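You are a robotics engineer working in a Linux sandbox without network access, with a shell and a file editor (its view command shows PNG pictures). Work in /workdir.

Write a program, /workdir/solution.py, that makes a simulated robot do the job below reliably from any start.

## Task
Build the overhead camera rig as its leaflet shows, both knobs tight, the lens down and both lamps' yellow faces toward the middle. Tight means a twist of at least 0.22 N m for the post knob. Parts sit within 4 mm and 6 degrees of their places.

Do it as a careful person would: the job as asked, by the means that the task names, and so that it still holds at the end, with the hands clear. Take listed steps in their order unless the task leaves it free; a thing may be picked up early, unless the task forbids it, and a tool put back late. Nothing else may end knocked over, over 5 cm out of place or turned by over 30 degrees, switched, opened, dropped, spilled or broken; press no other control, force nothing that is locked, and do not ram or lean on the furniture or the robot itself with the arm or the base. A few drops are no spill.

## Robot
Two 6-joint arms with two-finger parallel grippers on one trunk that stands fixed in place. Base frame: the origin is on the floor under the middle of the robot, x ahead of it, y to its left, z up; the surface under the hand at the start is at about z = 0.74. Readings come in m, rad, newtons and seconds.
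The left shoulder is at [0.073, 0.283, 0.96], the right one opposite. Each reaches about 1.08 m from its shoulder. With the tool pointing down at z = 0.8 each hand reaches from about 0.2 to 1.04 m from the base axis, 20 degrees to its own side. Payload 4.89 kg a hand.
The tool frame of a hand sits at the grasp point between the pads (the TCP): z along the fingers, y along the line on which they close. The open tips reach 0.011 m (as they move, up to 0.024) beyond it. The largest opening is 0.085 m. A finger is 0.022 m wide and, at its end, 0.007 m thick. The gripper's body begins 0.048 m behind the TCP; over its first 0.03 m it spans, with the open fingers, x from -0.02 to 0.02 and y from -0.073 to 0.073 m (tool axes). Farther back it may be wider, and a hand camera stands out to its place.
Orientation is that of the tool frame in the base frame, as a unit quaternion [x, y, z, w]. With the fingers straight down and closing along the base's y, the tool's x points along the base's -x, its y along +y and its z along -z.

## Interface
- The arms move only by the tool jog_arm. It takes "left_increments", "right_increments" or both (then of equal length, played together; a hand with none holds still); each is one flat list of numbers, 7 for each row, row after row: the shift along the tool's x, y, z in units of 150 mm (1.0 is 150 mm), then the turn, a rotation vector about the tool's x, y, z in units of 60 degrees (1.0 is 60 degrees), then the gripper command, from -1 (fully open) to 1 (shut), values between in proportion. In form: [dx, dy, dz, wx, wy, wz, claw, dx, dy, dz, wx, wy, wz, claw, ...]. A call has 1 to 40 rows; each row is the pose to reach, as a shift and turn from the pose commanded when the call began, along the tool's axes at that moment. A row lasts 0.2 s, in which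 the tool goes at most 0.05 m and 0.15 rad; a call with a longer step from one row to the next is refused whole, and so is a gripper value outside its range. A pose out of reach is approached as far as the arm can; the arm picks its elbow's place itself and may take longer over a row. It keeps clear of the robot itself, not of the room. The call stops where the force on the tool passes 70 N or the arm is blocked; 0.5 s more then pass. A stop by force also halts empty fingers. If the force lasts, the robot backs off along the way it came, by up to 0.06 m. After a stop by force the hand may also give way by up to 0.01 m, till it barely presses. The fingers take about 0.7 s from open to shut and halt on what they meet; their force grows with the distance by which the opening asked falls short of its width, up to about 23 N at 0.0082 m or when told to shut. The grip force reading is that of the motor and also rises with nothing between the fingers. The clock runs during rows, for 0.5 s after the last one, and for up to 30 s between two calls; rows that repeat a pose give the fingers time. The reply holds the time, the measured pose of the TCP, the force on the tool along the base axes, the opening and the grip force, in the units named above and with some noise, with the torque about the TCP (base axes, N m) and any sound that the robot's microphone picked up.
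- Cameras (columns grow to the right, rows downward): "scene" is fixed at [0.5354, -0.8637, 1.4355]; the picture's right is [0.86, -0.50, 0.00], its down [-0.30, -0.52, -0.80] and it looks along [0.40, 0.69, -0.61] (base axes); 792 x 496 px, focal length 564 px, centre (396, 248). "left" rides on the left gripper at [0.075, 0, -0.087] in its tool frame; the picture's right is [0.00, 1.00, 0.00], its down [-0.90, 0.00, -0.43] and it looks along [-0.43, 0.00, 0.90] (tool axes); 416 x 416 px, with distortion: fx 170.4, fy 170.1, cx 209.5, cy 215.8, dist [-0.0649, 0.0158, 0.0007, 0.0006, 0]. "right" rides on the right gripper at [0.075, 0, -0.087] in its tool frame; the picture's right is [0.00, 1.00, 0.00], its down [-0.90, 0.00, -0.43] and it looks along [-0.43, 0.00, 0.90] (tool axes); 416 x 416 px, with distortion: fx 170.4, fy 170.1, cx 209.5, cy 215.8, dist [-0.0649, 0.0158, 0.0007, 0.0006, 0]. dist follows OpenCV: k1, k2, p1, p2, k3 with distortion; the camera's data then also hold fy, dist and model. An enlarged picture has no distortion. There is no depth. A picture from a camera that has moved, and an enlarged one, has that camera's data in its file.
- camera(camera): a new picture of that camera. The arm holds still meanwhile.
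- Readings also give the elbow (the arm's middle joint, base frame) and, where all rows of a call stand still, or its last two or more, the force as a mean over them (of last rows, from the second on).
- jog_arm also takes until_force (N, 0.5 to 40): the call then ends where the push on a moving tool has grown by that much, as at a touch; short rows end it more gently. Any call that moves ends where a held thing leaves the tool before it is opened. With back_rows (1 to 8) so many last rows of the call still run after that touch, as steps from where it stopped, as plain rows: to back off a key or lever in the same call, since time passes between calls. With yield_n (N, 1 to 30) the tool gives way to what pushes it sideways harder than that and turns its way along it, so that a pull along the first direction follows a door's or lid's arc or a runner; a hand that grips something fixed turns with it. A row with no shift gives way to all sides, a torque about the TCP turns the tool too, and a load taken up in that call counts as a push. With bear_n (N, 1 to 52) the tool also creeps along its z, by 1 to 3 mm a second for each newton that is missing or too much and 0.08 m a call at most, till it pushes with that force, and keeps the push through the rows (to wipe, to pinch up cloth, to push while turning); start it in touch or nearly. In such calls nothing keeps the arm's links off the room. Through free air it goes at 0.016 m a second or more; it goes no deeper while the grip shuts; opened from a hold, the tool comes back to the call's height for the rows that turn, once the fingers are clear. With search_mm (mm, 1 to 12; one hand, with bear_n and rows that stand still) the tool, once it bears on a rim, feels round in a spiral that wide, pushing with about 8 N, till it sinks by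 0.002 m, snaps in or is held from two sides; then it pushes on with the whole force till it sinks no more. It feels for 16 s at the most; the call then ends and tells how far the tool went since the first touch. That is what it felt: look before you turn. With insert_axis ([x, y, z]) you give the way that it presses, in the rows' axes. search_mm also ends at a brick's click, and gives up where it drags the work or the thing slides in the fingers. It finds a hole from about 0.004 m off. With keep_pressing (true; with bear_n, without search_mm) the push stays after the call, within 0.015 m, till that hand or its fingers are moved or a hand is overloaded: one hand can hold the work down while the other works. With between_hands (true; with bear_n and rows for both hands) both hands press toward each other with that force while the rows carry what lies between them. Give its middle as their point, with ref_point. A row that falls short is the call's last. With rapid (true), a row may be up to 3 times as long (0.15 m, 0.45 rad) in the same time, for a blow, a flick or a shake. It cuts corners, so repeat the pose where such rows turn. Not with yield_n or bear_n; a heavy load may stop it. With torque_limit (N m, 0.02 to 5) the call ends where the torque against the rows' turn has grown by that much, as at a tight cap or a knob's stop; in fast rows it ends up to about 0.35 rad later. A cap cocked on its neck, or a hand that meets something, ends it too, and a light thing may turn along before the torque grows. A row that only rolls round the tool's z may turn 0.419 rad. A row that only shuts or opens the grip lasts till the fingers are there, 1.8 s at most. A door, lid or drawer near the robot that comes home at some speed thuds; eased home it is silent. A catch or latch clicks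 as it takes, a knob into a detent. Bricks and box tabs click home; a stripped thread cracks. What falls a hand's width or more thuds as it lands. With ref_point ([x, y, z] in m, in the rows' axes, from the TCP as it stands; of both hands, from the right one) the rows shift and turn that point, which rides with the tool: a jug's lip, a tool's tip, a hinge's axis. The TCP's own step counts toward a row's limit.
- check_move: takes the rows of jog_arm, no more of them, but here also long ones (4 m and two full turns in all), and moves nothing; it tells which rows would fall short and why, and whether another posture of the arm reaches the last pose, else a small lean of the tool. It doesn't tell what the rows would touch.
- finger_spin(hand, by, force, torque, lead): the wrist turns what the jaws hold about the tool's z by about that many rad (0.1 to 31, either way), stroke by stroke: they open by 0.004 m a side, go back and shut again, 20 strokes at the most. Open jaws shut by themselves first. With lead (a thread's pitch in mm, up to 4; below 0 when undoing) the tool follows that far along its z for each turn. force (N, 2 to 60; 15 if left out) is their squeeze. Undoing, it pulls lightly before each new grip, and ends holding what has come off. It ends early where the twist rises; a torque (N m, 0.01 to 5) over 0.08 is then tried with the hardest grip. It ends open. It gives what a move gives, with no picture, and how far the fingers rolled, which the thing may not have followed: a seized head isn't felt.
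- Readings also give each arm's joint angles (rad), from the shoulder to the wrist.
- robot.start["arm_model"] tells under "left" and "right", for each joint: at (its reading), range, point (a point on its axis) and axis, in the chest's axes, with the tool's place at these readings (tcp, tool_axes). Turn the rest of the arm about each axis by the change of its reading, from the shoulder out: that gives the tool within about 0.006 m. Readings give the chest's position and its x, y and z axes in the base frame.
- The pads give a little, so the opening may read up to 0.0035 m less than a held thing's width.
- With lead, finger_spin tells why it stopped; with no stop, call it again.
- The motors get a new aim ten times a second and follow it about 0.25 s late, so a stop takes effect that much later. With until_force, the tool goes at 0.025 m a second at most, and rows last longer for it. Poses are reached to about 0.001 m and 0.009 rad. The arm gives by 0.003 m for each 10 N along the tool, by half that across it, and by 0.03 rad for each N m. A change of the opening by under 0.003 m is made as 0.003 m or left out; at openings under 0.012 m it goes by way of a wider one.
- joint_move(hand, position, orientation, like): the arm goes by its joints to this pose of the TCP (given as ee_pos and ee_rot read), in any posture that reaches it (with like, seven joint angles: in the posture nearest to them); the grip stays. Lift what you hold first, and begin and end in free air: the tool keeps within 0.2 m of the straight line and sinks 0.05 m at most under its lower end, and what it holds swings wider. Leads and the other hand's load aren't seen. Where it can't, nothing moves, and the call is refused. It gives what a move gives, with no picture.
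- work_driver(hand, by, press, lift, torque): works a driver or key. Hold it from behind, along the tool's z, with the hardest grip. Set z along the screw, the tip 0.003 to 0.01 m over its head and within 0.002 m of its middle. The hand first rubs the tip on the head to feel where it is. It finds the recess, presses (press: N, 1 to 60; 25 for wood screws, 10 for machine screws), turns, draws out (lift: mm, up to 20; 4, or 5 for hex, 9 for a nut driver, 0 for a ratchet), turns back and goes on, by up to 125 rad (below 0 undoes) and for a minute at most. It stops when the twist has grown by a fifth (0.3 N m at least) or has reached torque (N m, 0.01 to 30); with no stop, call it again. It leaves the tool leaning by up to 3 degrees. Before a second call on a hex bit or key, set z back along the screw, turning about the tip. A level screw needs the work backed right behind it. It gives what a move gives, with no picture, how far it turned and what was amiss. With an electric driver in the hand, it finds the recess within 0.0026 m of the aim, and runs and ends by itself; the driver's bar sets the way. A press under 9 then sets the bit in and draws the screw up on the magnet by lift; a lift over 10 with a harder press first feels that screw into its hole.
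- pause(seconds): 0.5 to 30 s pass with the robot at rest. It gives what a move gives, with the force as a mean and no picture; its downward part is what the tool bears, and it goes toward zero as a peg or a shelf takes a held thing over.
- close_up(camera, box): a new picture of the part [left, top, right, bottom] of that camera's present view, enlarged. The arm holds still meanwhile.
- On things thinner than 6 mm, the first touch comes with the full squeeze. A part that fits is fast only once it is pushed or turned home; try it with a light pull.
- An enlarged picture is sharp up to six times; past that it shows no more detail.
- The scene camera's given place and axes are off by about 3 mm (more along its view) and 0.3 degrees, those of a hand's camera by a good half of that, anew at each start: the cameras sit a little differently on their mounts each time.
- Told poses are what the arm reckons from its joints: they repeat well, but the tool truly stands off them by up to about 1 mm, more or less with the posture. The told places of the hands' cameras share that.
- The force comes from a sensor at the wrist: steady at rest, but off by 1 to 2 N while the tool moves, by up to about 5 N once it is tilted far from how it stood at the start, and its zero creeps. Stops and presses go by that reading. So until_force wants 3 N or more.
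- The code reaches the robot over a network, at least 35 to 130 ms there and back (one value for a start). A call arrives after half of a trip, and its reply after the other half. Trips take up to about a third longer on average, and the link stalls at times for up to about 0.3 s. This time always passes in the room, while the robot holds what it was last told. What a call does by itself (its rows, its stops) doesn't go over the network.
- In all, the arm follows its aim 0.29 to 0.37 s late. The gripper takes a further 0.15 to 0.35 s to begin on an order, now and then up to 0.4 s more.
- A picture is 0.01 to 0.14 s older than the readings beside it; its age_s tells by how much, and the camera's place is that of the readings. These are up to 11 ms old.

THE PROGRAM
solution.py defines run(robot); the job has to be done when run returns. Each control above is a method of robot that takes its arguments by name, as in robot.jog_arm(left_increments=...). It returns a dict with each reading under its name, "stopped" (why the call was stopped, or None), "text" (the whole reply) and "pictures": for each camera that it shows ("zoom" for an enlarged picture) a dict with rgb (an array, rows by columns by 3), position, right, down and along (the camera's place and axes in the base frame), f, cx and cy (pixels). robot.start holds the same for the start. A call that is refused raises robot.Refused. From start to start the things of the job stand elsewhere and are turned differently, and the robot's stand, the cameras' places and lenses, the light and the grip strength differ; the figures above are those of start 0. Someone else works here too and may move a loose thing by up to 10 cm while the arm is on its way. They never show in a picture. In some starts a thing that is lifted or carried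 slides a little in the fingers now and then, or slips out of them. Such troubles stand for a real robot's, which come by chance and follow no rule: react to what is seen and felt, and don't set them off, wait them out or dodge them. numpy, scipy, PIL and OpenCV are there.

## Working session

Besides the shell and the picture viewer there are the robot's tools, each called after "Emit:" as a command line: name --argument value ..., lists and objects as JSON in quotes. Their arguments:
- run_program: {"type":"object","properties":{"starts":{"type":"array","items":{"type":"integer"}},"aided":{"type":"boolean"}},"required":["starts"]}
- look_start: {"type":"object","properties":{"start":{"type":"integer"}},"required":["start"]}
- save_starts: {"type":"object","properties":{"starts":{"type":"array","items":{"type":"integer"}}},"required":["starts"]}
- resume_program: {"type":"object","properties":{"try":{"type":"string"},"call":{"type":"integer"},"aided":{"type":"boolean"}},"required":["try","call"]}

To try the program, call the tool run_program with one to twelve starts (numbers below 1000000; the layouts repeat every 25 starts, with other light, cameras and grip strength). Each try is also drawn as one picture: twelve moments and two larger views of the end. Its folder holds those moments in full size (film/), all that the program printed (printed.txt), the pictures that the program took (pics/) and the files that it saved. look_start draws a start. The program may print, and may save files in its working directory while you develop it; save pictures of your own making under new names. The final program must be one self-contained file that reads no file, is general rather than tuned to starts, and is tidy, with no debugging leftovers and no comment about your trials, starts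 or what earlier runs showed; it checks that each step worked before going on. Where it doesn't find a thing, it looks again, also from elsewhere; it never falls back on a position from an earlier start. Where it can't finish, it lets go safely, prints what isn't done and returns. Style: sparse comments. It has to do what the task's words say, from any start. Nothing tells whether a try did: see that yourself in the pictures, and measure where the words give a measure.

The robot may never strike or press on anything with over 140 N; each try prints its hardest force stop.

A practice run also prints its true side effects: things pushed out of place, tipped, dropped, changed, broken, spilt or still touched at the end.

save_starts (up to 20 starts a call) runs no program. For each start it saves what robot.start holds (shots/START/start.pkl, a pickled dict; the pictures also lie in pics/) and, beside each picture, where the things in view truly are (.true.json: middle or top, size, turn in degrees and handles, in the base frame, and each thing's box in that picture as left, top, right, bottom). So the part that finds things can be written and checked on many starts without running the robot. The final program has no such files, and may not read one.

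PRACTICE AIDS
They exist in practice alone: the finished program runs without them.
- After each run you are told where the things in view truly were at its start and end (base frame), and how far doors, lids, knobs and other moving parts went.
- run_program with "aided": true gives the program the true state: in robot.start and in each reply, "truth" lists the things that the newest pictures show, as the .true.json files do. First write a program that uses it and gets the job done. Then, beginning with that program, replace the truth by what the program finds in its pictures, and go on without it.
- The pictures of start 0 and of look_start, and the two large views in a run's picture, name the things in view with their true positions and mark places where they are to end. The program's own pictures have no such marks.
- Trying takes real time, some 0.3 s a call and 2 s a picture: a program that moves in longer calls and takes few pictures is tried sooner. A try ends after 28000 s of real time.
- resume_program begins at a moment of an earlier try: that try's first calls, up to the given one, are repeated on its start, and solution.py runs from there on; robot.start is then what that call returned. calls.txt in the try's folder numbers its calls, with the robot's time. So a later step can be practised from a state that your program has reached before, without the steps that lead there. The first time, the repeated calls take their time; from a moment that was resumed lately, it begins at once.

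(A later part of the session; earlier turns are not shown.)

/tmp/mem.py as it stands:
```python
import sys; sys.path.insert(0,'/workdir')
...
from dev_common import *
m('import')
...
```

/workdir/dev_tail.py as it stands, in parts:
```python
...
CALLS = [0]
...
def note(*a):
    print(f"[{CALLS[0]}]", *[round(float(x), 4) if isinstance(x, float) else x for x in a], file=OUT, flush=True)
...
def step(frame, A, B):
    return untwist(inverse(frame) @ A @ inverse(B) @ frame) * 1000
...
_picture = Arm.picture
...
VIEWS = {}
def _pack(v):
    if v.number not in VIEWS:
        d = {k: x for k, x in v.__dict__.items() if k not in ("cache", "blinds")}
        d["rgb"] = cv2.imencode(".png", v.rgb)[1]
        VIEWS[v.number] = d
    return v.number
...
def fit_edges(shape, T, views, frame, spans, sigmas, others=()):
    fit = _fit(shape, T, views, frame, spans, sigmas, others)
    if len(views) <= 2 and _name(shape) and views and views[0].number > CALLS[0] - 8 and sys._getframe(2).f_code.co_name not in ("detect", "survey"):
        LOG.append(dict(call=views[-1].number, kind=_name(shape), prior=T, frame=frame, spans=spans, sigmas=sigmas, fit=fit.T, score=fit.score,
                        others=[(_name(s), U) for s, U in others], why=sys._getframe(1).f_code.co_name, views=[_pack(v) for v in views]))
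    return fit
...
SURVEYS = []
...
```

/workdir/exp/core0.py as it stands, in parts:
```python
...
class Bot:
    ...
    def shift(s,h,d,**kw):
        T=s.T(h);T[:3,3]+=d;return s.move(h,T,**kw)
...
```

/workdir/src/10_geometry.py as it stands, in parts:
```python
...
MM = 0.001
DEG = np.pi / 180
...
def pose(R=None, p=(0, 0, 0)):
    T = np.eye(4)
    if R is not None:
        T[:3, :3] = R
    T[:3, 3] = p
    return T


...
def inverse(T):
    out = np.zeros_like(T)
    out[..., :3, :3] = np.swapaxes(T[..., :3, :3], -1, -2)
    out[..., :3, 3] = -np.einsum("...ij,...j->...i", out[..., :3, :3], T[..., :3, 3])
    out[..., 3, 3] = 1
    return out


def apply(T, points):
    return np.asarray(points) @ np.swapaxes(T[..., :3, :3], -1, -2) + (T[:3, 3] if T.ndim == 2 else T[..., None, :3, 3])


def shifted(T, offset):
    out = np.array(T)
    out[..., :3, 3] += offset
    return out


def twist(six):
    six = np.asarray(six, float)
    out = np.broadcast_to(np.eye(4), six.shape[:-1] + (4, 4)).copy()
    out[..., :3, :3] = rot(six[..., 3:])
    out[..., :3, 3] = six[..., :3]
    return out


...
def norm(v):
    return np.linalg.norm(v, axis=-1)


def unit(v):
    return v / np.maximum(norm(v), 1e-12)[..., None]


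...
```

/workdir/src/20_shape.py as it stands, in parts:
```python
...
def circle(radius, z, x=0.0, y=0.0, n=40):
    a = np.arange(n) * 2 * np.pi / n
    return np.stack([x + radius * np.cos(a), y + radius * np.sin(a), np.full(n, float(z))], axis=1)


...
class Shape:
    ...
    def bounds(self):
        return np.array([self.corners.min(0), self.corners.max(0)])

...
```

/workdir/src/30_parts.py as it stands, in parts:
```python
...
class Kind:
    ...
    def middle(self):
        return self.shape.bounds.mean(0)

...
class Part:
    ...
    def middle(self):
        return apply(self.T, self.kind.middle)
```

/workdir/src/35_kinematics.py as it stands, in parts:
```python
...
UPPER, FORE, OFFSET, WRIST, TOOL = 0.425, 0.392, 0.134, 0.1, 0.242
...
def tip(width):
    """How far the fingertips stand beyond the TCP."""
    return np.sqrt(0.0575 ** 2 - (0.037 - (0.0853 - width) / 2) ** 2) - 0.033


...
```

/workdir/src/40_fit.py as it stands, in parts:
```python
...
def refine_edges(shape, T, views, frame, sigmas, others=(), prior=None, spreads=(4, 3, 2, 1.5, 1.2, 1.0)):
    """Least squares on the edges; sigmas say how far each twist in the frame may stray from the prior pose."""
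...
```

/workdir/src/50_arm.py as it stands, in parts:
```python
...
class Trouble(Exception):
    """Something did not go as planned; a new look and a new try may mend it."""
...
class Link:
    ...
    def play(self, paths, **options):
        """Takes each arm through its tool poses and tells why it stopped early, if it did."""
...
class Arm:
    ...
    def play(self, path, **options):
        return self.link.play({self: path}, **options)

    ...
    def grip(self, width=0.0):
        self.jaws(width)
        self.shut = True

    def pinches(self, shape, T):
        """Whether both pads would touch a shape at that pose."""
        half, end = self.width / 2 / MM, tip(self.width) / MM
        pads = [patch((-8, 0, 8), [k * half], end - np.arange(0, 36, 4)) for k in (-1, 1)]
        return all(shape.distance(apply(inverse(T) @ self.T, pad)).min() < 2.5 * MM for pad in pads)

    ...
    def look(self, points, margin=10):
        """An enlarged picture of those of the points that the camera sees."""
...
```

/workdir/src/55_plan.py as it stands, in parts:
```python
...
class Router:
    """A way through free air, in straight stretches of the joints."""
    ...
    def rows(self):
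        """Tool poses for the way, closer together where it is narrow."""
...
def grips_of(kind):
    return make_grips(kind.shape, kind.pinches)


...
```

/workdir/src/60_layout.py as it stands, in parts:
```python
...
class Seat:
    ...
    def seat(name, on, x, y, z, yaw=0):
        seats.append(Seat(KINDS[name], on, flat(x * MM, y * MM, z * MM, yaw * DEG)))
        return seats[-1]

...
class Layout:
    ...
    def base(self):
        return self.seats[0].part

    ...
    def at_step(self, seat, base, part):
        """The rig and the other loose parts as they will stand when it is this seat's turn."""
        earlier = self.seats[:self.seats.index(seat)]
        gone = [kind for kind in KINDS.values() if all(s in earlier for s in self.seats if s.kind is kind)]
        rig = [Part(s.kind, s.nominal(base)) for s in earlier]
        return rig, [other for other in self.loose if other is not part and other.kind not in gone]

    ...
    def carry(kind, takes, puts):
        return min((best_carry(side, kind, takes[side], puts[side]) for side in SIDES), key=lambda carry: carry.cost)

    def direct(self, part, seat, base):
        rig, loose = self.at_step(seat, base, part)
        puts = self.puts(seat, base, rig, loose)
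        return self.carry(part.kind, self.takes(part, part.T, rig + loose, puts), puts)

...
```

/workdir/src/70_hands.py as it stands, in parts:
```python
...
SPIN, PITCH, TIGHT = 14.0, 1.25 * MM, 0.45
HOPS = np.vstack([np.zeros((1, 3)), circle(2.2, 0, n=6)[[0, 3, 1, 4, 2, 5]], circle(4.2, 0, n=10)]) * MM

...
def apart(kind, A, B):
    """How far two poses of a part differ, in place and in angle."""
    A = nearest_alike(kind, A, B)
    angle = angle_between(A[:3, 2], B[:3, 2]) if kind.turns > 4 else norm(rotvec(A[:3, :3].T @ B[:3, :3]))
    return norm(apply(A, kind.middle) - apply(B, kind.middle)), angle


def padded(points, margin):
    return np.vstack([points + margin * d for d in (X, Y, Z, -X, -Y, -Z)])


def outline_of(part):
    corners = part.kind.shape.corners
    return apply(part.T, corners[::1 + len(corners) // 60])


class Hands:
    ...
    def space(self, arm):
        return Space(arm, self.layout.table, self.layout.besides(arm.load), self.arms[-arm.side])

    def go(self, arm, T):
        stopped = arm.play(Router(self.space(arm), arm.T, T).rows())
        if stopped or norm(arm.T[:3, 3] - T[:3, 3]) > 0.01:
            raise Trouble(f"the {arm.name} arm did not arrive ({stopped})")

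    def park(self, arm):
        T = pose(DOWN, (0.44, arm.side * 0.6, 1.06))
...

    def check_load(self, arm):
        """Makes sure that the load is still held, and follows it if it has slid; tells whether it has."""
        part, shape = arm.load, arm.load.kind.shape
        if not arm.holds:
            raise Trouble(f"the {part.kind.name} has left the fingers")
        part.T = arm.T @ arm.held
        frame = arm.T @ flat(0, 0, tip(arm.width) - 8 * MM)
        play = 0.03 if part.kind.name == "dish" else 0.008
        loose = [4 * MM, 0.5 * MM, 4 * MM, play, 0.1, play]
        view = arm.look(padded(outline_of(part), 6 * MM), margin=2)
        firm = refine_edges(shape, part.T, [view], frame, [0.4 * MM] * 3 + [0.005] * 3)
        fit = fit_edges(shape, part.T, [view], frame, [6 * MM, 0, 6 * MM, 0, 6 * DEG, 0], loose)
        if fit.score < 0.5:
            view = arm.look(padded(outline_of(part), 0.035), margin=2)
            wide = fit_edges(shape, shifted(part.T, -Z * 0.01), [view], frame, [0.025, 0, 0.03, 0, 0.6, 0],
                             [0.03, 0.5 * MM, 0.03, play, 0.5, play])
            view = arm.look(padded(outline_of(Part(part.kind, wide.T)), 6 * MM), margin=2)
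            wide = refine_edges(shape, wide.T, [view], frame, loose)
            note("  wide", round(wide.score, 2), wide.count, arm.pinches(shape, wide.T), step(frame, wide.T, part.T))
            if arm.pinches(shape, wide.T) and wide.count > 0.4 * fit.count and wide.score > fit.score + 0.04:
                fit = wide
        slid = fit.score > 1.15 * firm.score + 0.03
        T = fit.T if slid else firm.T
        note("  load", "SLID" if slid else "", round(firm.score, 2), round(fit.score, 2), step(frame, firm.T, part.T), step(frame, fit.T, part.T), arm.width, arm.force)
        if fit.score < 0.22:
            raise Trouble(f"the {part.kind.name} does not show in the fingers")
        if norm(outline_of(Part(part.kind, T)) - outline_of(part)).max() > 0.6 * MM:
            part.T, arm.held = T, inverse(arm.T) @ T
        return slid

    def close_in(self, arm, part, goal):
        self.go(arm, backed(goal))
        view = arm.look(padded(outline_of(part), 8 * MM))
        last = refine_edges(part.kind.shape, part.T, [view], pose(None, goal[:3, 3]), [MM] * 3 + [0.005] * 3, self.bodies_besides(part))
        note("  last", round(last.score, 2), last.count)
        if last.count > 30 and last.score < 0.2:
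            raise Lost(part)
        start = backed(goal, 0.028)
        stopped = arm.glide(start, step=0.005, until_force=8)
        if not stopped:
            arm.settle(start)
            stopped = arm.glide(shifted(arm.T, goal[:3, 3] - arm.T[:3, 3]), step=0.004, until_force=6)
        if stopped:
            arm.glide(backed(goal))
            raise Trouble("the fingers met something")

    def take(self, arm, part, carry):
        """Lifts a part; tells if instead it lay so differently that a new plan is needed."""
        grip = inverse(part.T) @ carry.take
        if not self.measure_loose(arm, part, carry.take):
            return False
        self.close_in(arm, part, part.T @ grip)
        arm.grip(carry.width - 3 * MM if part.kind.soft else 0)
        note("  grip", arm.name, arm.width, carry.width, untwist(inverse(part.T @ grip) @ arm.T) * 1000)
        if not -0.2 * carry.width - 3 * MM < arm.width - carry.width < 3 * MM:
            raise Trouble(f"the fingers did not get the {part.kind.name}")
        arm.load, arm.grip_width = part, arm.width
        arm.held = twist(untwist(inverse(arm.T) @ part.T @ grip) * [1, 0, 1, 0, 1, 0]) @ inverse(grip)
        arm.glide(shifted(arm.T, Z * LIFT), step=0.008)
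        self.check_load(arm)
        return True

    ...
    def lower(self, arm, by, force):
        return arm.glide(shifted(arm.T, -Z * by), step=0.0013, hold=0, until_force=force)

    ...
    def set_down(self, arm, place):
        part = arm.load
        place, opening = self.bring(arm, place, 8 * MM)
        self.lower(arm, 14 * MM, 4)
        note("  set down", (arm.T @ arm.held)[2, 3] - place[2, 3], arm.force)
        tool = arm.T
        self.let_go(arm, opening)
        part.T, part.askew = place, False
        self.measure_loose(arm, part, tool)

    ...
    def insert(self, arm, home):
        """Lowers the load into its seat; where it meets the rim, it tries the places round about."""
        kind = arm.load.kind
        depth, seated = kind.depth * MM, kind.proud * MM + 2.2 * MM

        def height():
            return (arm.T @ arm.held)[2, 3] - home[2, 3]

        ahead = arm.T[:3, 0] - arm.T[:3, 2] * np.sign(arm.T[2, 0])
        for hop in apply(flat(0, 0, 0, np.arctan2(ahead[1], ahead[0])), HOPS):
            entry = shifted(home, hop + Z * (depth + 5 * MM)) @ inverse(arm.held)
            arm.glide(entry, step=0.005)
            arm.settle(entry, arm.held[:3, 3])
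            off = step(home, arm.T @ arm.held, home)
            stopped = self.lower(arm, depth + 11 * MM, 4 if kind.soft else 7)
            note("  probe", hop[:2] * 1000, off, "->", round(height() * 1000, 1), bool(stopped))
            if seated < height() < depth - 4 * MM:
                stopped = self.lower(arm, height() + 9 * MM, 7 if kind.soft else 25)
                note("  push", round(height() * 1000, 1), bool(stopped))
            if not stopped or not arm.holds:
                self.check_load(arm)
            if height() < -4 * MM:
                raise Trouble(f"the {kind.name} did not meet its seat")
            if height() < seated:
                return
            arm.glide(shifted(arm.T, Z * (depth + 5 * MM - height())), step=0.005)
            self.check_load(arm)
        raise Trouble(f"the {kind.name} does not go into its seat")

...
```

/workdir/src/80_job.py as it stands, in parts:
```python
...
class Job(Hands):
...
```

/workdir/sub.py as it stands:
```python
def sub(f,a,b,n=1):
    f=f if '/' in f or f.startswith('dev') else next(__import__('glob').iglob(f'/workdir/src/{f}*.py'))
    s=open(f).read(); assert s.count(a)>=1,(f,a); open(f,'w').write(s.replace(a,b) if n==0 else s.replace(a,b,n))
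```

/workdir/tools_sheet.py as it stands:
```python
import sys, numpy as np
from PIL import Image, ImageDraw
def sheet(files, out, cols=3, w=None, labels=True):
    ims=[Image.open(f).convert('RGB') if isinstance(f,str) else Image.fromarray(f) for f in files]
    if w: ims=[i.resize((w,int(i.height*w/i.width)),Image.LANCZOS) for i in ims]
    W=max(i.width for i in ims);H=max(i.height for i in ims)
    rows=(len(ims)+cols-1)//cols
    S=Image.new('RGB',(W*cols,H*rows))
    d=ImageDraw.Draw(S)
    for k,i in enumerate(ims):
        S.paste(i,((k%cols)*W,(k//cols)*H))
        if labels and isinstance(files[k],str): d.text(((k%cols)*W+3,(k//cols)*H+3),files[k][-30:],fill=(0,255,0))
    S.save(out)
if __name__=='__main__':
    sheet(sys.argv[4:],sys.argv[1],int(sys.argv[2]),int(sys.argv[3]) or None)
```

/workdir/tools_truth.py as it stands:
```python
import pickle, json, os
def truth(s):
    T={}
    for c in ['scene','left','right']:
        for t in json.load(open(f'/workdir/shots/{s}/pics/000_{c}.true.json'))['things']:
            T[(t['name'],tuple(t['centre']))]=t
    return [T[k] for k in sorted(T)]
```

```bash
cd /workdir && cat src/80_job.py dev_tail.py build.sh /tmp/mem.py sub.py
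```

```text
# ---------------------------------------------------------------- the job

SURVEY_SPOTS = {1: ((0.56, 0.42), (0.79, 0.42), (0.77, 0.12), (0.56, 0.12)),
                -1: ((0.56, -0.48), (0.79, -0.48), (0.77, -0.18), (0.56, -0.18))}
TILES = ((4, 10, 212, 218), (204, 10, 412, 218), (4, 130, 212, 338), (204, 130, 412, 338))
TRIES = 7


class Job(Hands):
    def pictures_of_table(self, side):
        arm, views = self.engage(side, OPEN), []
        R = rot(-15 * DEG * Y) @ DOWN
        for x, y in SURVEY_SPOTS[side]:
            self.go(arm, pose(R, np.array([x, y, 1.15]) - R @ arm.mount[:3, 3]))
            if arm.mount is arm.told_mount:
                arm.calibrate()
            views += [arm.picture(box) for box in TILES]
        if arm.wood is None:
            arm.wood = wood_tone(views)
        for view in views:
            view.wood = arm.wood
        return views

    def survey(self):
        layout = self.layout
        views = [view for side in SIDES for view in self.pictures_of_table(side)]
        first = not layout.parts
        if first:
            layout.table.map_outline(views)
        if len(layout.rig) == 1:
            layout.seats[0].part = None
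        for part in layout.loose:
            seen = fit_resting(part.kind, part.T, views_of(part.kind, part.T, views), self.bodies_besides(part), flips=False)[0]
            if seen.score < 0.3 and not part.askew:
                note("gone", part.kind.name, round(seen.score, 2))
                layout.forget(part)
        for toppled in (False, True)[not first:]:
            if layout.missing:
                found = detect(views, layout.table, layout.missing, layout.parts, toppled)
                layout.parts += found
                note("found", [(part.kind.name, round(part.score, 2), part.middle * 1000, part.T[2, :3]) for part in found] if toppled else len(found))
        layout.table.map_clutter(views, layout.parts)
        if layout.missing:
            raise Trouble("not found: " + ", ".join(kind.name for kind in layout.missing))

    def stage(self, part, carry, place):
        """Sets a part down at another place on the table."""
        if carry is None:
            raise Trouble(f"the {part.kind.name} cannot be taken as it lies")
        arm = self.engage(carry.side, carry.take_opening)
        if self.take(arm, part, carry):
            self.set_down(arm, place)

    def drag(self, goal, hands):
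        layout = self.layout
        for _ in range(5):
            shift, turn = apart(layout.base.kind, layout.base.T, goal)
            if shift < 5 * MM and turn < 1.5 * DEG:
                return
            way, holds = layout.drag(goal, hands)
            grips = {self.arms[side]: inverse(way[0]) @ tools[0] for side, (tools, _) in holds.items()}
            for arm in self.arms.values():
                self.park(arm)
            for arm, grip in grips.items():
                arm.jaws(holds[arm.side][1].min())
                tool = layout.base.T @ grip
                fit = self.measure_fixed(arm, layout.base, [tool], tool[:3, 3], 0.1)
                if fit.score < 0.25:
                    raise Lost(layout.base)
                self.close_in(arm, layout.base, fit.T @ grip)
                arm.grip()
                if abs(arm.width - 30.8 * MM) > 3 * MM:
                    raise Trouble("the fingers did not get the socket")
            start = layout.base.T
            count = int(max(norm(apply(way[-1], SOCKETS) - apply(start, SOCKETS))) / 0.006) + 1
            poses = between(start, way[-1], np.minimum(np.arange(1, count + 3) / count, 1))
            stopped = self.link.play({arm: list(poses @ inverse(start) @ arm.T) for arm in grips})
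            note("  dragged", stopped, [arm.force for arm in grips])
            layout.move(layout.base, way[-1])
            for arm in grips:
                arm.jaws(holds[arm.side][1].min())
            views = []
            for arm in grips:
                arm.glide(backed(arm.T), step=0.01)
                views.append(arm.look(padded(outline_of(layout.base), 0.01)))
            seen = fit_resting(layout.base.kind, layout.base.T, views, self.bodies_besides(layout.base), 8 * MM, False)[0]
            note("  base", round(seen.score, 2), seen.T[:3, 3] * 1000, yaw_of(seen.T) / DEG)
            layout.move(layout.base, seen.T)
        raise Trouble("the base does not come to its place")

    def place_base(self):
        layout = self.layout
        layout.seats[0].part = next(part for part in layout.parts if part.kind.name == "base")
        for _ in range(6):
            pulled, goal, way, blockers = layout.base_way()
            if not blockers:
                break
            seat = [seat for seat in layout.seats if seat.kind is blockers[0].kind][-1]
            note("BLOCKER", seat.kind.name)
            self.stage(blockers[0], *layout.staging(blockers[0], seat, goal, [Part(layout.base.kind, T) for T in way[::2]])[1:])
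        else:
            raise Trouble("the base's way does not come clear")
        self.drag(pulled, 1)
        self.drag(goal, 2)
        layout.order_twins()

    def fetch_far_parts(self):
        """Brings forward what the rig would shut in."""
        layout = self.layout
        for part in layout.loose:
            seat = [seat for seat in layout.seats if seat.kind is part.kind][-1]
            if layout.shut_in(part, seat):
                cost, carry, place = layout.staging(part, seat, layout.base.T)
                note("FETCH", part.kind.name, cost)
                if cost < 3:
                    self.stage(part, carry, place)

    def find_seat(self, arm, seat, tool):
        """Where a part has to end, as the arm that brings it sees the place."""
        home = seat.on.part.T @ seat.T
        mouth = home[:3, 3] + Z * seat.kind.depth * MM
        anchors = [(stud.part, apply(stud.part.T, Z * 192 * MM), 0.03) for stud in seat.studs]
        anchors = anchors or [(seat.on.part, mouth, max(0.04, norm(seat.kind.shape.bounds[1, :2]) + 0.012))]
        found = []
        for part, site, radius in anchors:
            tools = [shifted(tool, (site - mouth) * share) for share in ((0, 0.4, 0.8, 1.2) if seat.studs else (0,))]
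            fit = self.measure_fixed(arm, part, tools, site, radius)
            if fit.score < 0.25:
                raise Trouble(f"the {part.kind.name} is not where it was")
            found.append(apply(fit.T @ inverse(part.T), site))
        along = found[1] - found[0] if seat.studs else (fit.T @ seat.T)[:3, 0]
        return flat(*(np.mean(found, axis=0) - Z * seat.kind.depth * MM), np.arctan2(along[1], along[0]))

    def mount(self, seat, part, carry):
        kind = part.kind
        arm = self.engage(carry.side, carry.take_opening)
        home = self.find_seat(arm, seat, carry.put)
        if not self.take(arm, part, carry):
            return
        turned, opening = self.bring(arm, home, kind.depth * MM + 6 * MM, seat.on.kind)
        self.insert(arm, turned)
        tool = arm.T
        tight = kind.name != "knob" or self.tighten(arm, turned)
        self.let_go(arm, opening)
        part.T, part.askew = home, False
        fit = self.measure_fixed(arm, part, [tool], part.middle, 0.2)
        shift, turn = apart(kind, fit.T, home)
        note("  VERIFY", kind.name, round(fit.score, 2), round(shift * 1000, 1), round(turn / DEG, 1))
        if fit.score < 0.22:
            raise Lost(part)
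        if shift > 3.5 * MM or turn > 5 * DEG or not tight:
            part.T, part.askew = fit.T, True
            raise Trouble(f"the {kind.name} does not sit right")
        seat.part, part.T = part, fit.T

    def assemble(self):
        layout = self.layout
        for kind in KINDS.values():
            if kind.name in ("dish", "post") and any(part.kind is kind for part in layout.loose):
                self.fetch_far_parts()
            for _ in range(8):
                if all(seat.part for seat in layout.seats if seat.kind is kind):
                    break
                seat, part, carry = layout.pairing(kind)[0]
                cost, first, place = layout.staging(part, seat, layout.base.T) if carry.cost > 2 else (np.inf, None, None)
                if np.isfinite(carry.cost) and carry.cost < cost + 1:
                    note("MOUNT", kind.name, round(carry.cost, 2), carry.side, "lean", [round(np.arccos(-T[2, 2]) / DEG) for T in (carry.take, carry.put)], "t", self.link.readings["t"])
                    self.mount(seat, part, carry)
                else:
                    note("STAGE", kind.name, cost)
                    self.stage(part, first, place)
            else:
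                raise Trouble(f"the {kind.name} does not get to its seat")

    def free_hands(self):
        for arm in self.arms.values():
            if arm.load and arm.holds:
                try:
                    self.set_aside(arm)
                except Trouble as trouble:
                    note("aside failed", trouble)
                    if arm.load and arm.holds:
                        self.drop_off(arm)
            if arm.load:
                self.layout.forget(arm.load)
                arm.load = None
            if arm.shut:
                arm.jaws(min(OPEN, arm.width + SLACKS[1]))
                arm.glide(backed(arm.T), step=0.005, until_force=10)

    def work(self):
        self.free_hands()
        self.survey()
        if len(self.layout.rig) < 2:
            self.place_base()
        self.assemble()
        for arm in self.arms.values():
            self.park(arm)


def run(robot):
    job = Job(robot)
    for _ in range(TRIES):
        try:
            job.work()
            return
        except Trouble as trouble:
            print("Trouble:", trouble)
            if isinstance(trouble, Lost) and trouble.part not in job.layout.rig[1:]:
                job.layout.forget(trouble.part)
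    print("Not done:", ", ".join(seat.kind.name for seat in job.layout.seats if not seat.part))


# dev only
import pickle, sys, time, traceback
np.set_printoptions(precision=1, suppress=True, linewidth=200)
LOG = []
CALLS = [0]
OUT = open("log.txt", "w")
def note(*a):
    print(f"[{CALLS[0]}]", *[round(float(x), 4) if isinstance(x, float) else x for x in a], file=OUT, flush=True)
def print(*a, _print=print, **k):
    if "file" not in k: note("PRINT", *a)
    _print(*a, **k)
def step(frame, A, B):
    return untwist(inverse(frame) @ A @ inverse(B) @ frame) * 1000
_call = Link.call
def _logged(self, control, **kw):
    r = _call(self, control, **kw)
    CALLS[0] += 1
    low = r["text"].lower()
    if any(w in low for w in ("sound", "click", "thud", "crack", "heard", "microphone")): note("TEXT", [l for l in r["text"].split("\n") if not l.startswith(("left", "right", "chest", "t:"))])
    if r["stopped"] and "until_force" not in kw: note("STOP", control, r["stopped"])
    return r
Link.call = _logged
_picture = Arm.picture
def _pic(self, box):
    v = _picture(self, box); v.number = CALLS[0]; v.width = self.width * 1000
    return v
Arm.picture = _pic
def _name(shape):
    return next((k.name for k in KINDS.values() if k.shape is shape), None)
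VIEWS = {}
def _pack(v):
    if v.number not in VIEWS:
        d = {k: x for k, x in v.__dict__.items() if k not in ("cache", "blinds")}
        d["rgb"] = cv2.imencode(".png", v.rgb)[1]
        VIEWS[v.number] = d
    return v.number
_fit = fit_edges
def fit_edges(shape, T, views, frame, spans, sigmas, others=()):
    fit = _fit(shape, T, views, frame, spans, sigmas, others)
    if len(views) <= 2 and _name(shape) and views and views[0].number > CALLS[0] - 8 and sys._getframe(2).f_code.co_name not in ("detect", "survey"):
        LOG.append(dict(call=views[-1].number, kind=_name(shape), prior=T, frame=frame, spans=spans, sigmas=sigmas, fit=fit.T, score=fit.score,
                        others=[(_name(s), U) for s, U in others], why=sys._getframe(1).f_code.co_name, views=[_pack(v) for v in views]))
    return fit
STATES = {}
SURVEYS = []
def _state(job):
    L = job.layout
    return dict(parts=[(p.kind.name, p.T, p.score, p.askew) for p in L.parts], table=dict(L.table.__dict__, cells=None, gaps=L.table.gaps.astype(np.float16)),
                seats=[(s.kind.name, s.nominal(np.eye(4)), L.parts.index(s.part) if s.part in L.parts else None) for s in L.seats],
                arms={k: (a.mount, a.told_mount, a.wood, a.claw) for k, a in job.arms.items()})
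def _checkpoint(name):
    inner = getattr(Job, name)
    def outer(self, *a, **k):
        STATES[CALLS[0]] = _state(self)
        return inner(self, *a, **k)
    setattr(Job, name, outer)
for _n in ("mount", "stage", "survey"): _checkpoint(_n)
_table = Job.pictures_of_table
def _tab(self, *a):
    views = _table(self, *a)
    if self.layout.parts: SURVEYS.append([_pack(v) for v in views])
    return views
Job.pictures_of_table = _tab
_run = run
def run(robot):
    try:
        _run(robot)
    except BaseException:
        note(traceback.format_exc()[-900:]); print("CRASH")
    finally:
        pickle.dump(dict(fits=LOG, views=VIEWS, states=STATES, surveys=SURVEYS), open("fits.pkl", "wb"))
        note("cpu", time.process_time())
#!/bin/bash
# ./build.sh -> dev build with logging; ./build.sh final -> clean build
cd /workdir
if [ "$1" = final ]; then cat src/*.py | python3 tools_strip.py > solution.py; else cat src/*.py dev_tail.py $1 > solution.py; fi
python3 -m py_compile solution.py && wc -l solution.py
import sys; sys.path.insert(0,'/workdir')
import resource,time
from dev_common import *
m('import')
V=load_survey(1); m('views'); print(len(V),V[0].rgb.shape)
t=Table(); t.map_outline(V); m('outline')
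L=Layout(); L.table=t
P=detect(V,t,L.missing,[]); m('detect')
print({k:sum(1 for v in V if k in v.cache) for k in set().union(*[v.cache for v in V])})
L.parts=P; t.map_clutter(V,P); m('clutter')
L.seats[0].part=next(p for p in P if p.kind.name=='base')
del V; m('del')
r=L.base_way(); m('way')
d=next(p for p in P if p.kind.name=='dish'); L.staging(d,L.seats[1],L.base.T); m('staging')
def sub(f,a,b,n=1):
    f=f if '/' in f or f.startswith('dev') else next(__import__('glob').iglob(f'/workdir/src/{f}*.py'))
    s=open(f).read(); assert s.count(a)>=1,(f,a); open(f,'w').write(s.replace(a,b) if n==0 else s.replace(a,b,n))
```

```bash
cd /workdir && grep -rh "left the tool\|held thing" runs/*/log.txt | head -5; cat dev_common.py; cat tools_fits.py; cat tools_log.sh; cat exp/wind.py; ls runs | tail -30; du -sh runs; df -h /workdir | tail -1
```

```text
[1263] STOP jog_arm stopped in row 1 (right hand): the held thing left the tool; the commanded pose is now the measured one
import pickle, numpy as np, glob, sys
np.set_printoptions(precision=2,suppress=True,linewidth=200)
from tools_sheet import sheet
from tools_truth import truth
for _f in sorted(glob.glob('/workdir/src/*.py')): exec(compile(open(_f).read(),_f,'exec'))
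NAMES={'rig base':'base','cross bar':'bar','video lamp':'lamp','diffuser hood':'hood','square post':'post','camera cradle':'cradle','pocket camera':'camera','microphone':'microphone','microphone windscreen':'windscreen','prop dish':'dish','post knob':'knob'}
def draw(view,bodies,scale=2,im=None):
    if im is None: im=cv2.resize((255*(view.rgb/255.)**0.7).astype(np.uint8),None,fx=scale,fy=scale,interpolation=cv2.INTER_CUBIC)
    for k,(shape,T) in enumerate(bodies):
        P,t=visible_edges(shape,T,view,bodies[:k]+bodies[k+1:])
        if len(P)==0: continue
        uv,n=project_edges(view,T,P,t);o,w=match_edges(view,uv,n,1.0)
        for (u,v),ww in zip((uv+.5)*scale-.5,w): cv2.circle(im,(int(round(u*8)),int(round(v*8))),6,(0,255,0) if ww>.4 else (255,0,255),-1,cv2.LINE_AA,3)
    return im
def load_survey(s,folder=None):
    L=pickle.load(open(folder or f'/workdir/runs/006_start{s}/log.pkl','rb'))
    V=[]
    for h in HANDS:
        p=[p for p in L if p['tag']=='fingers' and p['cam']==h][0];v=View(p,h);T=p['T'][h]
        f=fit_edges(pad_edges(85.3),T,[v],T,[.006]*3+[0]*3,[.004]*3+[.001]*3)
        mount=inverse(f.T)@v.told
        W=[View(p,h,p['T'][h]@mount,[(hand_shape(85),p['T'][h])]) for p in L if p['tag']=='survey' and p['cam']==h]
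        w=wood_tone(W)
        for v in W: v.wood=w
        V+=W
    return V
def load_scene(s):
    parts,td=pickle.load(open(f'/workdir/scenes/scene{s}.pkl','rb'));table=Table();table.__dict__.update(td)
    return table,[Part(KINDS[n],T) for n,T in parts]
def note(*a): print(*a)
def step(frame, A, B): return untwist(inverse(frame) @ A @ inverse(B) @ frame) * 1000
"""python tools_fits.py RUNDIR out.png [calls...]  -> sheet of logged fits (call = its last picture; suffix r = raw, p = prior)"""
import sys
from dev_common import *
def load_run(folder):
    D=pickle.load(open(folder+'/fits.pkl','rb'))
    class Lazy(dict):
        def __missing__(self,n):
            d=D['views'][n]; v=View.__new__(View); v.__dict__.update(d); v.rgb=cv2.imdecode(d['rgb'],1); v.labels=None
            v.blinds=[(hand_shape(round(v.width)),v.tool)]; self[n]=v; return v
    D['view']=Lazy()
    for e in D['fits']:
        e['shape']=KINDS[e['kind']].shape; e['bodies']=[(KINDS[n].shape,U) for n,U in e['others'] if n]
    return D
def load_layout(state):
    L=Layout(); cells=L.table.cells; L.table.__dict__.update(state['table']); L.table.cells=cells; L.table.gaps=L.table.gaps.astype(float)
    L.parts=[Part(KINDS[n],T,s,a) for n,T,s,a in state['parts']]; seats=[]
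    for n,T,k in state['seats']:
        seat=next(s for s in L.seats if s.kind.name==n and norm(s.nominal(np.eye(4))[:3,3]-T[:3,3])<.01); seats.append(seat)
        seat.part=None if k is None else L.parts[k]
    L.seats=seats
    return L
def show(v,e,size=620,raw=False,T=None):
    scale=size/v.size[0]
    im=cv2.resize((255*(v.rgb/255.)**0.7).astype(np.uint8),None,fx=scale,fy=scale,interpolation=cv2.INTER_CUBIC)
    if not raw:
        T=e['fit'] if T is None else T
        P,t=visible_edges(e['shape'],T,v,e['bodies'])
        if len(P):
            uv,n=project_edges(v,T,P,t);o,w=match_edges(v,uv,n,1.0)
            for (a,b),ww in zip((uv+.5)*scale-.5,w): cv2.circle(im,(int(round(a*8)),int(round(b*8))),6,(0,255,0) if ww>.4 else (255,0,255),-1,cv2.LINE_AA,3)
    label=f"{v.number} {e['why']} {e['kind']} {e['score']:.2f}" if e else str(v.number)
    cv2.putText(im,label,(4,16),0,.5,(255,255,255),3);cv2.putText(im,label,(4,16),0,.5,(0,0,0),1)
    return im
def grid(ims,cols,out):
    h=max(i.shape[0] for i in ims);w=max(i.shape[1] for i in ims)
    S=np.zeros((h*(-(-len(ims)//cols)),w*cols,3),np.uint8)
    for k,i in enumerate(ims): S[k//cols*h:k//cols*h+i.shape[0],k%cols*w:k%cols*w+i.shape[1]]=i
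    cv2.imwrite(out,S[...,::-1])
if __name__=='__main__':
    import os
    if os.path.exists(sys.argv[2]): os.remove(sys.argv[2])
    items=[]; runs={}
    for a in sys.argv[3:]:
        folder=sys.argv[1]
        if ':' in a: s,a=a.split(':'); folder+='_start'+s
        D=runs[folder]=runs.get(folder) or load_run(folder)
        c=int(''.join(ch for ch in a if ch.isdigit()))
        es=[e for e in D['fits'] if c-2<=e['call']<=c]
        if not es: print('none',a); continue
        last=max(e['call'] for e in es); e=max((e for e in es if e['call']==last),key=lambda e:e['score'])
        items+=[(D['view'][n],e,'r' in a,e['prior'] if 'p' in a else None) for n in (e['views'][-1:] if 'o' in a else e['views'])]
    size=520 if len(items)<=6 else 400
    grid([show(v,e,size,raw,T) for v,e,raw,T in items],min(len(items),3 if len(items)<=6 else 4),sys.argv[2])
#!/bin/bash
# tools_log.sh RUNDIR [grep pattern] -> compact log
sed -e 's/np.float64(\([^)]*\))/\1/g; s/array(//g; s/\([0-9]\)\. /\1 /g; s/\([0-9]\)\.\]/\1]/g; s/-0 /0 /g; s/  */ /g; s/\[ /[/g; s/ \]/]/g' $1/log.txt | grep -E "${2:-.}" | cut -c1-${3:-200}

def _work(self):
    L = self.layout
    self.free_hands(); self.survey()
    mic, wind = [next(p for p in L.parts if p.kind.name == n) for n in ("microphone", "windscreen")]
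    seat = Seat(wind.kind, Seat(mic.kind, None, np.eye(4), mic), flat(0, 0, 0.038))
    others = L.besides(wind)
    puts = L.puts(seat, mic.T, others, [])
    carry = L.carry(wind.kind, L.takes(wind, wind.T, others, puts), puts)
    note("carry", carry.cost, carry.side)
    def insert(arm, home):
        h = lambda: round(((arm.T @ arm.held)[2, 3] - home[2, 3]) * 1000, 1)
        entry = shifted(home, Z * 0.033) @ inverse(arm.held)
        arm.glide(entry, step=0.005); arm.settle(entry, arm.held[:3, 3])
        for f in (3, 5, 7, 12):
            s = self.lower(arm, h() / 1000 + 0.014, f); note("lower", f, h(), bool(s), arm.force, arm.reading("gripper_force"))
        self.check_load(arm)
    self.insert = insert
    self.mount(seat, wind, carry)
    for a in self.arms.values(): self.park(a)
Job.work = _work
TRIES = 1
006_start4
006_start5
006_start6
006_start7
006_start8
006_start9
007_start5
008_start0
008_start2
008_start5
009_start5
010_start5
011_start5
012_start5
013_start5
014_start0
015_start0
015_start1
015_start10
015_start11
015_start2
015_start3
015_start4
015_start5
015_start6
015_start7
015_start8
015_start9
016_start2
017_start2
1.7G	runs
/dev/vda        252G  3.4G   78G   5% /
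```

```bash
cd /workdir && ls runs/015_start2 && ls runs/015_start2/pics | wc -l && ls runs/015_start2/pics | head -5 && ls runs/015_start2/pics | tail -3 && head -20 runs/015_start2/calls.txt | cut -c1-150; du -sh runs/015_start2/*; cat tools_resume.py; cat dev_detect.py; cat par.sh
```

```text
calls.txt
film
film.png
fits.pkl
log.txt
pics
printed.txt
solution.py
778
000_left.json
000_left.png
000_right.json
000_right.png
000_scene.json
995_zoom.png
997_zoom.json
997_zoom.png
1 3.0 s jog_arm
2 3.9 s jog_arm
3 5.1 s jog_arm
4 7.8 s jog_arm
5 9.0 s pause
6 9.1 s close_up
7 9.2 s close_up
8 9.3 s close_up
9 9.4 s close_up
10 9.4 s close_up
11 11.8 s jog_arm
12 11.9 s close_up
13 11.9 s close_up
14 12.0 s close_up
15 12.1 s close_up
16 14.8 s jog_arm
17 14.9 s close_up
18 14.9 s close_up
19 15.0 s close_up
20 15.1 s close_up
24K	runs/015_start2/calls.txt
3.5M	runs/015_start2/film
1.7M	runs/015_start2/film.png
91M	runs/015_start2/fits.pkl
28K	runs/015_start2/log.txt
90M	runs/015_start2/pics
4.0K	runs/015_start2/printed.txt
100K	runs/015_start2/solution.py
"""python tools_resume.py RUNDIR CALL [extra.py] -> solution.py that restores the state saved at or before CALL and goes on (extra.py may define resumed(job))"""
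import sys,pickle,zlib,base64,subprocess
D=pickle.load(open(sys.argv[1]+'/fits.pkl','rb'))
call=int(sys.argv[2]); key=max(k for k in D['states'] if k<=call)
print('states',sorted(D['states']),'using',key)
blob=base64.b64encode(zlib.compress(pickle.dumps(D['states'][key]))).decode()
open('/tmp/resume_tail.py','w').write(f'''
import zlib, base64
STATE = pickle.loads(zlib.decompress(base64.b64decode("{blob}")))
CALLS[0] = {call}
_init = Job.__init__
def _restore(self, robot):
    first = dict(robot.start); pictures = {{}}
    for h in HANDS:
        r = robot.camera(camera=h); CALLS[0] += 1; pictures[h] = r["pictures"][h]
    r = robot.pause(seconds=0.5); CALLS[0] += 1
    robot.start.update(r); robot.start["pictures"] = pictures
    _init(self, robot)
    L = self.layout; cells = L.table.cells; L.table.__dict__.update(STATE["table"]); L.table.cells = cells; L.table.gaps = L.table.gaps.astype(float)
    L.parts = [Part(KINDS[n], T, s, a) for n, T, s, a in STATE["parts"]]; seats = []
    for n, T, k in STATE["seats"]:
        seat = next(s for s in L.seats if s.kind.name == n and norm(s.nominal(np.eye(4))[:3, 3] - T[:3, 3]) < .02); seats.append(seat)
        seat.part = None if k is None else L.parts[k]
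    L.seats = seats
    for k, (mount, told, wood, claw) in STATE["arms"].items():
        a = self.arms[k]; a.mount, a.told_mount, a.wood, a.claw = mount, told, wood, claw
Job.__init__ = _restore
_survey = Job.survey
SKIP = [not {int('survey' in sys.argv)}]
def _first_survey(self, *a):
    if SKIP[0] and not self.layout.missing:
        SKIP[0] = False
        if "resumed" in globals(): resumed(self)
        return
    SKIP[0] = False
    return _survey(self, *a)
Job.survey = _first_survey
'''+''.join(open(a).read() for a in sys.argv[3:] if a.endswith('.py')))
subprocess.run(['./build.sh','/tmp/resume_tail.py'])
from dev_common import *
import time
P=pickle.load(open('true_poses.pkl','rb'))
for s in map(int,sys.argv[1:]):
    t0=time.time();V=load_survey(s)
    wanted=[k for k in KINDS.values() for _ in range(k.count)]
    table=Table();table.map_outline(V);found=detect(V,table,wanted,[]);table.map_clutter(V,found);out=[]
    for p in found:
        kind=p.kind
        d,T0=min(((norm(apply(T0,kind.middle)-p.middle),T0) for n,T0,_,_ in P[s] if n==kind.name),key=lambda r:r[0])
        a=min(norm(rotvec((inverse(T0@S)@p.T)[:3,:3])) for S in kind.symmetries)
        out.append(f"{kind.name[:4]}{p.score:.2f}"+(f"!{d*1000:.0f}mm" if d>.003 else '')+(f"!{a/DEG:.0f}deg" if a>.06 and kind.turns!=ROUND else ''))
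    print(s,f'{time.time()-t0:.0f}s',len(found),' '.join(out),round(table.front,2),round(table.back,2))
    H=(table.gaps<0).sum(2)
    im=np.dstack([np.where(H>0,60+H*5,0),table.covers(table.cells[:,:,0])*40,H*0]).astype(np.uint8)
    im=cv2.resize(im[::-1,::-1],None,fx=4,fy=4,interpolation=0)
    for p in found:
        for b in apply(p.T,p.kind.shape.balls[:,:3]): cv2.circle(im,(int((.675-b[1])*400),int((1.335-b[0])*400)),2,(100,200,255),-1)
    cv2.imwrite(f'pics/map{s}.png',im[...,::-1])
    pickle.dump(([(p.kind.name,p.T) for p in found],table.__dict__),open(f'/tmp/scene{s}.pkl','wb'))
#!/bin/bash
export OMP_NUM_THREADS=1
python3 $1 0 1 2 3 4 5 > /tmp/a.txt 2>&1 & python3 $1 6 7 8 9 10 11 > /tmp/b.txt 2>&1; wait; cat /tmp/a.txt /tmp/b.txt
```

```bash
cd /workdir && cat > /tmp/e1.py <<'EOF'
from sub import sub
import re
# dev logging without pictures in memory
sub('dev_tail.py','''    v = _picture(self, box); v.number = CALLS[0]; v.width = self.width * 1000
''','''    v = _picture(self, box); v.number = CALLS[0]; v.width = self.width * 1000; v.index = SHOTS[0]; SHOTS[0] += 1
''')
sub('dev_tail.py','CALLS = [0]\n','CALLS = [0]\nSHOTS = [0]\n')
sub('dev_tail.py','''        d = {k: x for k, x in v.__dict__.items() if k not in ("cache", "blinds")}
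        d["rgb"] = cv2.imencode(".png", v.rgb)[1]
        VIEWS[v.number] = d
''','''        VIEWS[v.number] = {k: x for k, x in v.__dict__.items() if k not in ("labels", "blinds", "rgb")}
''')
sub('dev_tail.py','''    if self.layout.parts: SURVEYS.append([_pack(v) for v in views])''','''    SURVEYS.append([_pack(v) for v in views])''')
sub('dev_tail.py','''        note("cpu", time.process_time())''','''        note("cpu", time.process_time(), "rss", resource.getrusage(0).ru_maxrss // 1024)''')
sub('dev_tail.py','import pickle, sys','import pickle, resource, sys')
sub('/workdir/tools_fits.py','''v.rgb=cv2.imdecode(d['rgb'],1); v.labels=None''','''v.rgb=cv2.imdecode(d['rgb'],1) if 'rgb' in d else cv2.imread(files[d['index']])[...,::-1].copy(); v.labels=None''')
sub('/workdir/tools_fits.py','''    class Lazy(dict):''','''    files=sorted(glob.glob(folder+'/pics/*_zoom.png'),key=lambda f:int(f.split('/')[-1].split('_')[0]))
    class Lazy(dict):''')

s=open('src/70_hands.py').read()
a=s.index('    def check_load(self, arm):'); b=s.index('    def close_in(')
s=s[:a]+'''    def check_load(self, arm):
        """Makes sure that the load is still held, and follows it if it has slid; tells whether it has."""
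        part = arm.load
        kind, shape, (rock, spin) = part.kind, part.kind.shape, part.kind.play
        if not arm.holds:
            raise Trouble(f"the {kind.name} has left the fingers")
        view = arm.look(padded(outline_of(Part(kind, arm.T @ arm.held)), 6 * MM), margin=2)
        tool = view.tool
        T, closing = tool @ arm.gripped, tool[:3, 1]
        across = unit(np.cross(closing, T[:3, 2]))
        frame = pose(np.stack([across, closing, np.cross(across, closing)], axis=1), apply(tool, Z * (tip(arm.width) - 8 * MM)))
        firm = refine_edges(shape, tool @ arm.held, [view], frame, [0.07 * MM] * 3 + [rock / 8, 0.001, spin / 8], prior=T)
        loose = [4 * MM, 0.5 * MM, 4 * MM, rock, 0.1, spin]
        fit = fit_edges(shape, T, [view], frame, [6 * MM, 0, 6 * MM, 0, 6 * DEG, spin * (spin > 0.1)], loose)
        if fit.score < 0.42:
            view = arm.look(padded(outline_of(Part(kind, T)), 0.035), margin=2)
            wide = fit_edges(shape, shifted(T, -Z * 0.01), [view], frame, [0.028, 0, 0.028, 0, 0.6, 0],
                             [0.03, 0.5 * MM, 0.03, rock, 0.5, spin])
            view = arm.look(padded(outline_of(Part(kind, wide.T)), 6 * MM), margin=2)
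            wide = refine_edges(shape, wide.T, [view], frame, loose)
            note("  wide", round(wide.score, 2), wide.count, arm.pinches(shape, wide.T), step(frame, wide.T, T))
            if arm.pinches(shape, wide.T) and wide.count > 0.4 * fit.count and wide.score > fit.score + 0.04:
                fit = wide
        slid = fit.score > 1.15 * firm.score + 0.03
        best = fit if slid else firm
        note("  load", "SLID" if slid else "", round(firm.score, 2), round(fit.score, 2), step(frame, firm.T, T), step(frame, fit.T, T), arm.width, arm.force)
        if max(fit.score, firm.score) < min(0.35, 0.65 * arm.clearest):
            raise Trouble(f"the {kind.name} does not show in the fingers")
        part.T, arm.held, arm.clearest = best.T, inverse(tool) @ best.T, max(arm.clearest, best.score)
        if slid:
            arm.gripped = arm.held
        return slid

'''+s[b:]
open('src/70_hands.py','w').write(s)

sub('70','arm.grip(carry.width - 3 * MM if part.kind.soft else 0)','arm.grip(max(0.0, carry.width - part.kind.squash * MM))')
sub('70','''        arm.load, arm.grip_width = part, arm.width
        arm.held = twist(''','''        arm.load, arm.grip_width, arm.clearest = part, arm.width, 0.42
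        arm.held = arm.gripped = twist(''')
sub('70','''        stopped = arm.play(Router(self.space(arm), arm.T, T).rows())
        if stopped or''','''        stopped = arm.play(Router(self.space(arm), arm.T, T).rows())
        if stopped and arm.load and "left the tool" in stopped:
            self.check_load(arm)
            stopped = arm.play(Router(self.space(arm), arm.T, T).rows())
        if stopped or''')
sub('70','''HOPS = np.vstack([np.zeros((1, 3)), circle(2.2, 0, n=6)[[0, 3, 1, 4, 2, 5]], circle(4.2, 0, n=10)]) * MM''',
 '''HOPS = np.vstack([np.zeros((1, 3)), circle(2.5, 0, n=6)[[0, 3, 1, 4, 2, 5]]]) * MM''')
sub('70','''            stopped = self.lower(arm, depth + 11 * MM, 4 if kind.soft else 7)
            note("  probe", hop[:2] * 1000, off, "->", round(height() * 1000, 1), bool(stopped))
            if seated < height() < depth - 4 * MM:
                stopped = self.lower(arm, height() + 9 * MM, 7 if kind.soft else 25)
                note("  push", round(height() * 1000, 1), bool(stopped))
''','''            stopped = self.lower(arm, depth + 11 * MM, 4 if kind.gentle else 7)
            note("  probe", hop[:2] * 1000, off, "->", round(height() * 1000, 1), bool(stopped))
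            if seated < height() < depth + 3 * MM and not kind.gentle:
                stopped = arm.play([arm.T] * 2, bear_n=20, search_mm=4, insert_axis=(-arm.T[2, :3]).tolist())
                note("  search", step(home, arm.T @ arm.held, home), stopped, self.link.readings["text"].split("\\n")[:3])
                self.check_load(arm)
''')
sub('70','''        self.lower(arm, 14 * MM, 4)
        note("  set down", (arm.T @ arm.held)[2, 3] - place[2, 3], arm.force)
''','''        self.lower(arm, 14 * MM, 4)
        note("  set down", (arm.T @ arm.held)[2, 3] - place[2, 3], arm.force)
        if (arm.T @ arm.held)[2, 3] - place[2, 3] > 4 * MM:
            raise Trouble(f"the {part.kind.name} does not come down on the table")
''')
sub('80','''max(0.04, norm(seat.kind.shape.bounds[1, :2]) + 0.012))]''','''0.09 if seat.kind.name == "dish" else max(0.04, norm(seat.kind.shape.bounds[1, :2]) + 0.012))]''')
EOF
python3 /tmp/e1.py && sed -i "/v.cache/d" /tmp/mem.py && OMP_NUM_THREADS=1 python3 /tmp/mem.py; grep -ln "\.cache" *.py
```

```text
import 91 91 MB 0.5
views 133 132 MB 0.8
32 (416, 416, 3)
outline 147 147 MB 1.0
detect 262 213 MB 19.9
clutter 262 228 MB 20.7
del 262 216 MB 20.7
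way 262 216 MB 21.3
staging 262 216 MB 22.6
solution.py
```

```bash
cd /workdir && cat > /tmp/e2.py <<'EOF'
from sub import sub
sub('60','''        """Whether the rig will keep the hands from a part when its turn comes."""
        takes = self.takes(part, part.T, sum(self.at_step(seat, self.base.T, part), []))
        return min((take.costs + grips_of(part.kind).costs).min() for take in takes.values()) > 1.5
''','''        """Whether the rig will be in the way of the hand that fetches a part when its turn comes."""
        if part.middle[0] > self.base.middle[0] and self.direct(part, seat, self.base.T).cost > 2:
            return True
        takes = self.takes(part, part.T, sum(self.at_step(seat, self.base.T, part), []))
        return min((take.costs + grips_of(part.kind).costs).min() for take in takes.values()) > 1.5
''')
sub('80','''        shift, turn = apart(kind, fit.T, home)
        note("  VERIFY", kind.name, round(fit.score, 2), round(shift * 1000, 1), round(turn / DEG, 1))
''','''        shift, turn = apply(fit.T, kind.middle) - apply(home, kind.middle), apart(kind, fit.T, home)[1]
        note("  VERIFY", kind.name, round(fit.score, 2), shift * 1000, round(turn / DEG, 1))
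''')
sub('80','if shift > 3.5 * MM or turn > 5 * DEG or not tight:','if norm(shift[:2]) > 3 * MM or abs(shift[2]) > 4.5 * MM or turn > 5 * DEG or not tight:')
EOF
python3 /tmp/e2.py
cat > exp/offset.py <<'EOF'

_find = Job.find_seat
RNG = np.random.default_rng(1)
def _off(self, arm, seat, tool):
    home = _find(self, arm, seat, tool)
    self.true_home = home
    return home
Job.find_seat = _off
_insert = Job.insert
def _ins(self, arm, home):
    a = RNG.uniform(0, 2 * np.pi)
    d = np.array([np.cos(a), np.sin(a), 0]) * (0 if arm.load.kind.gentle else 0.0028)
    note("  OFFSET", d * 1000)
    return _insert(self, arm, shifted(home, d))
Job.insert = _ins
TRIES = 3
EOF
./build.sh exp/offset.py
```

```text
2171 solution.py
```

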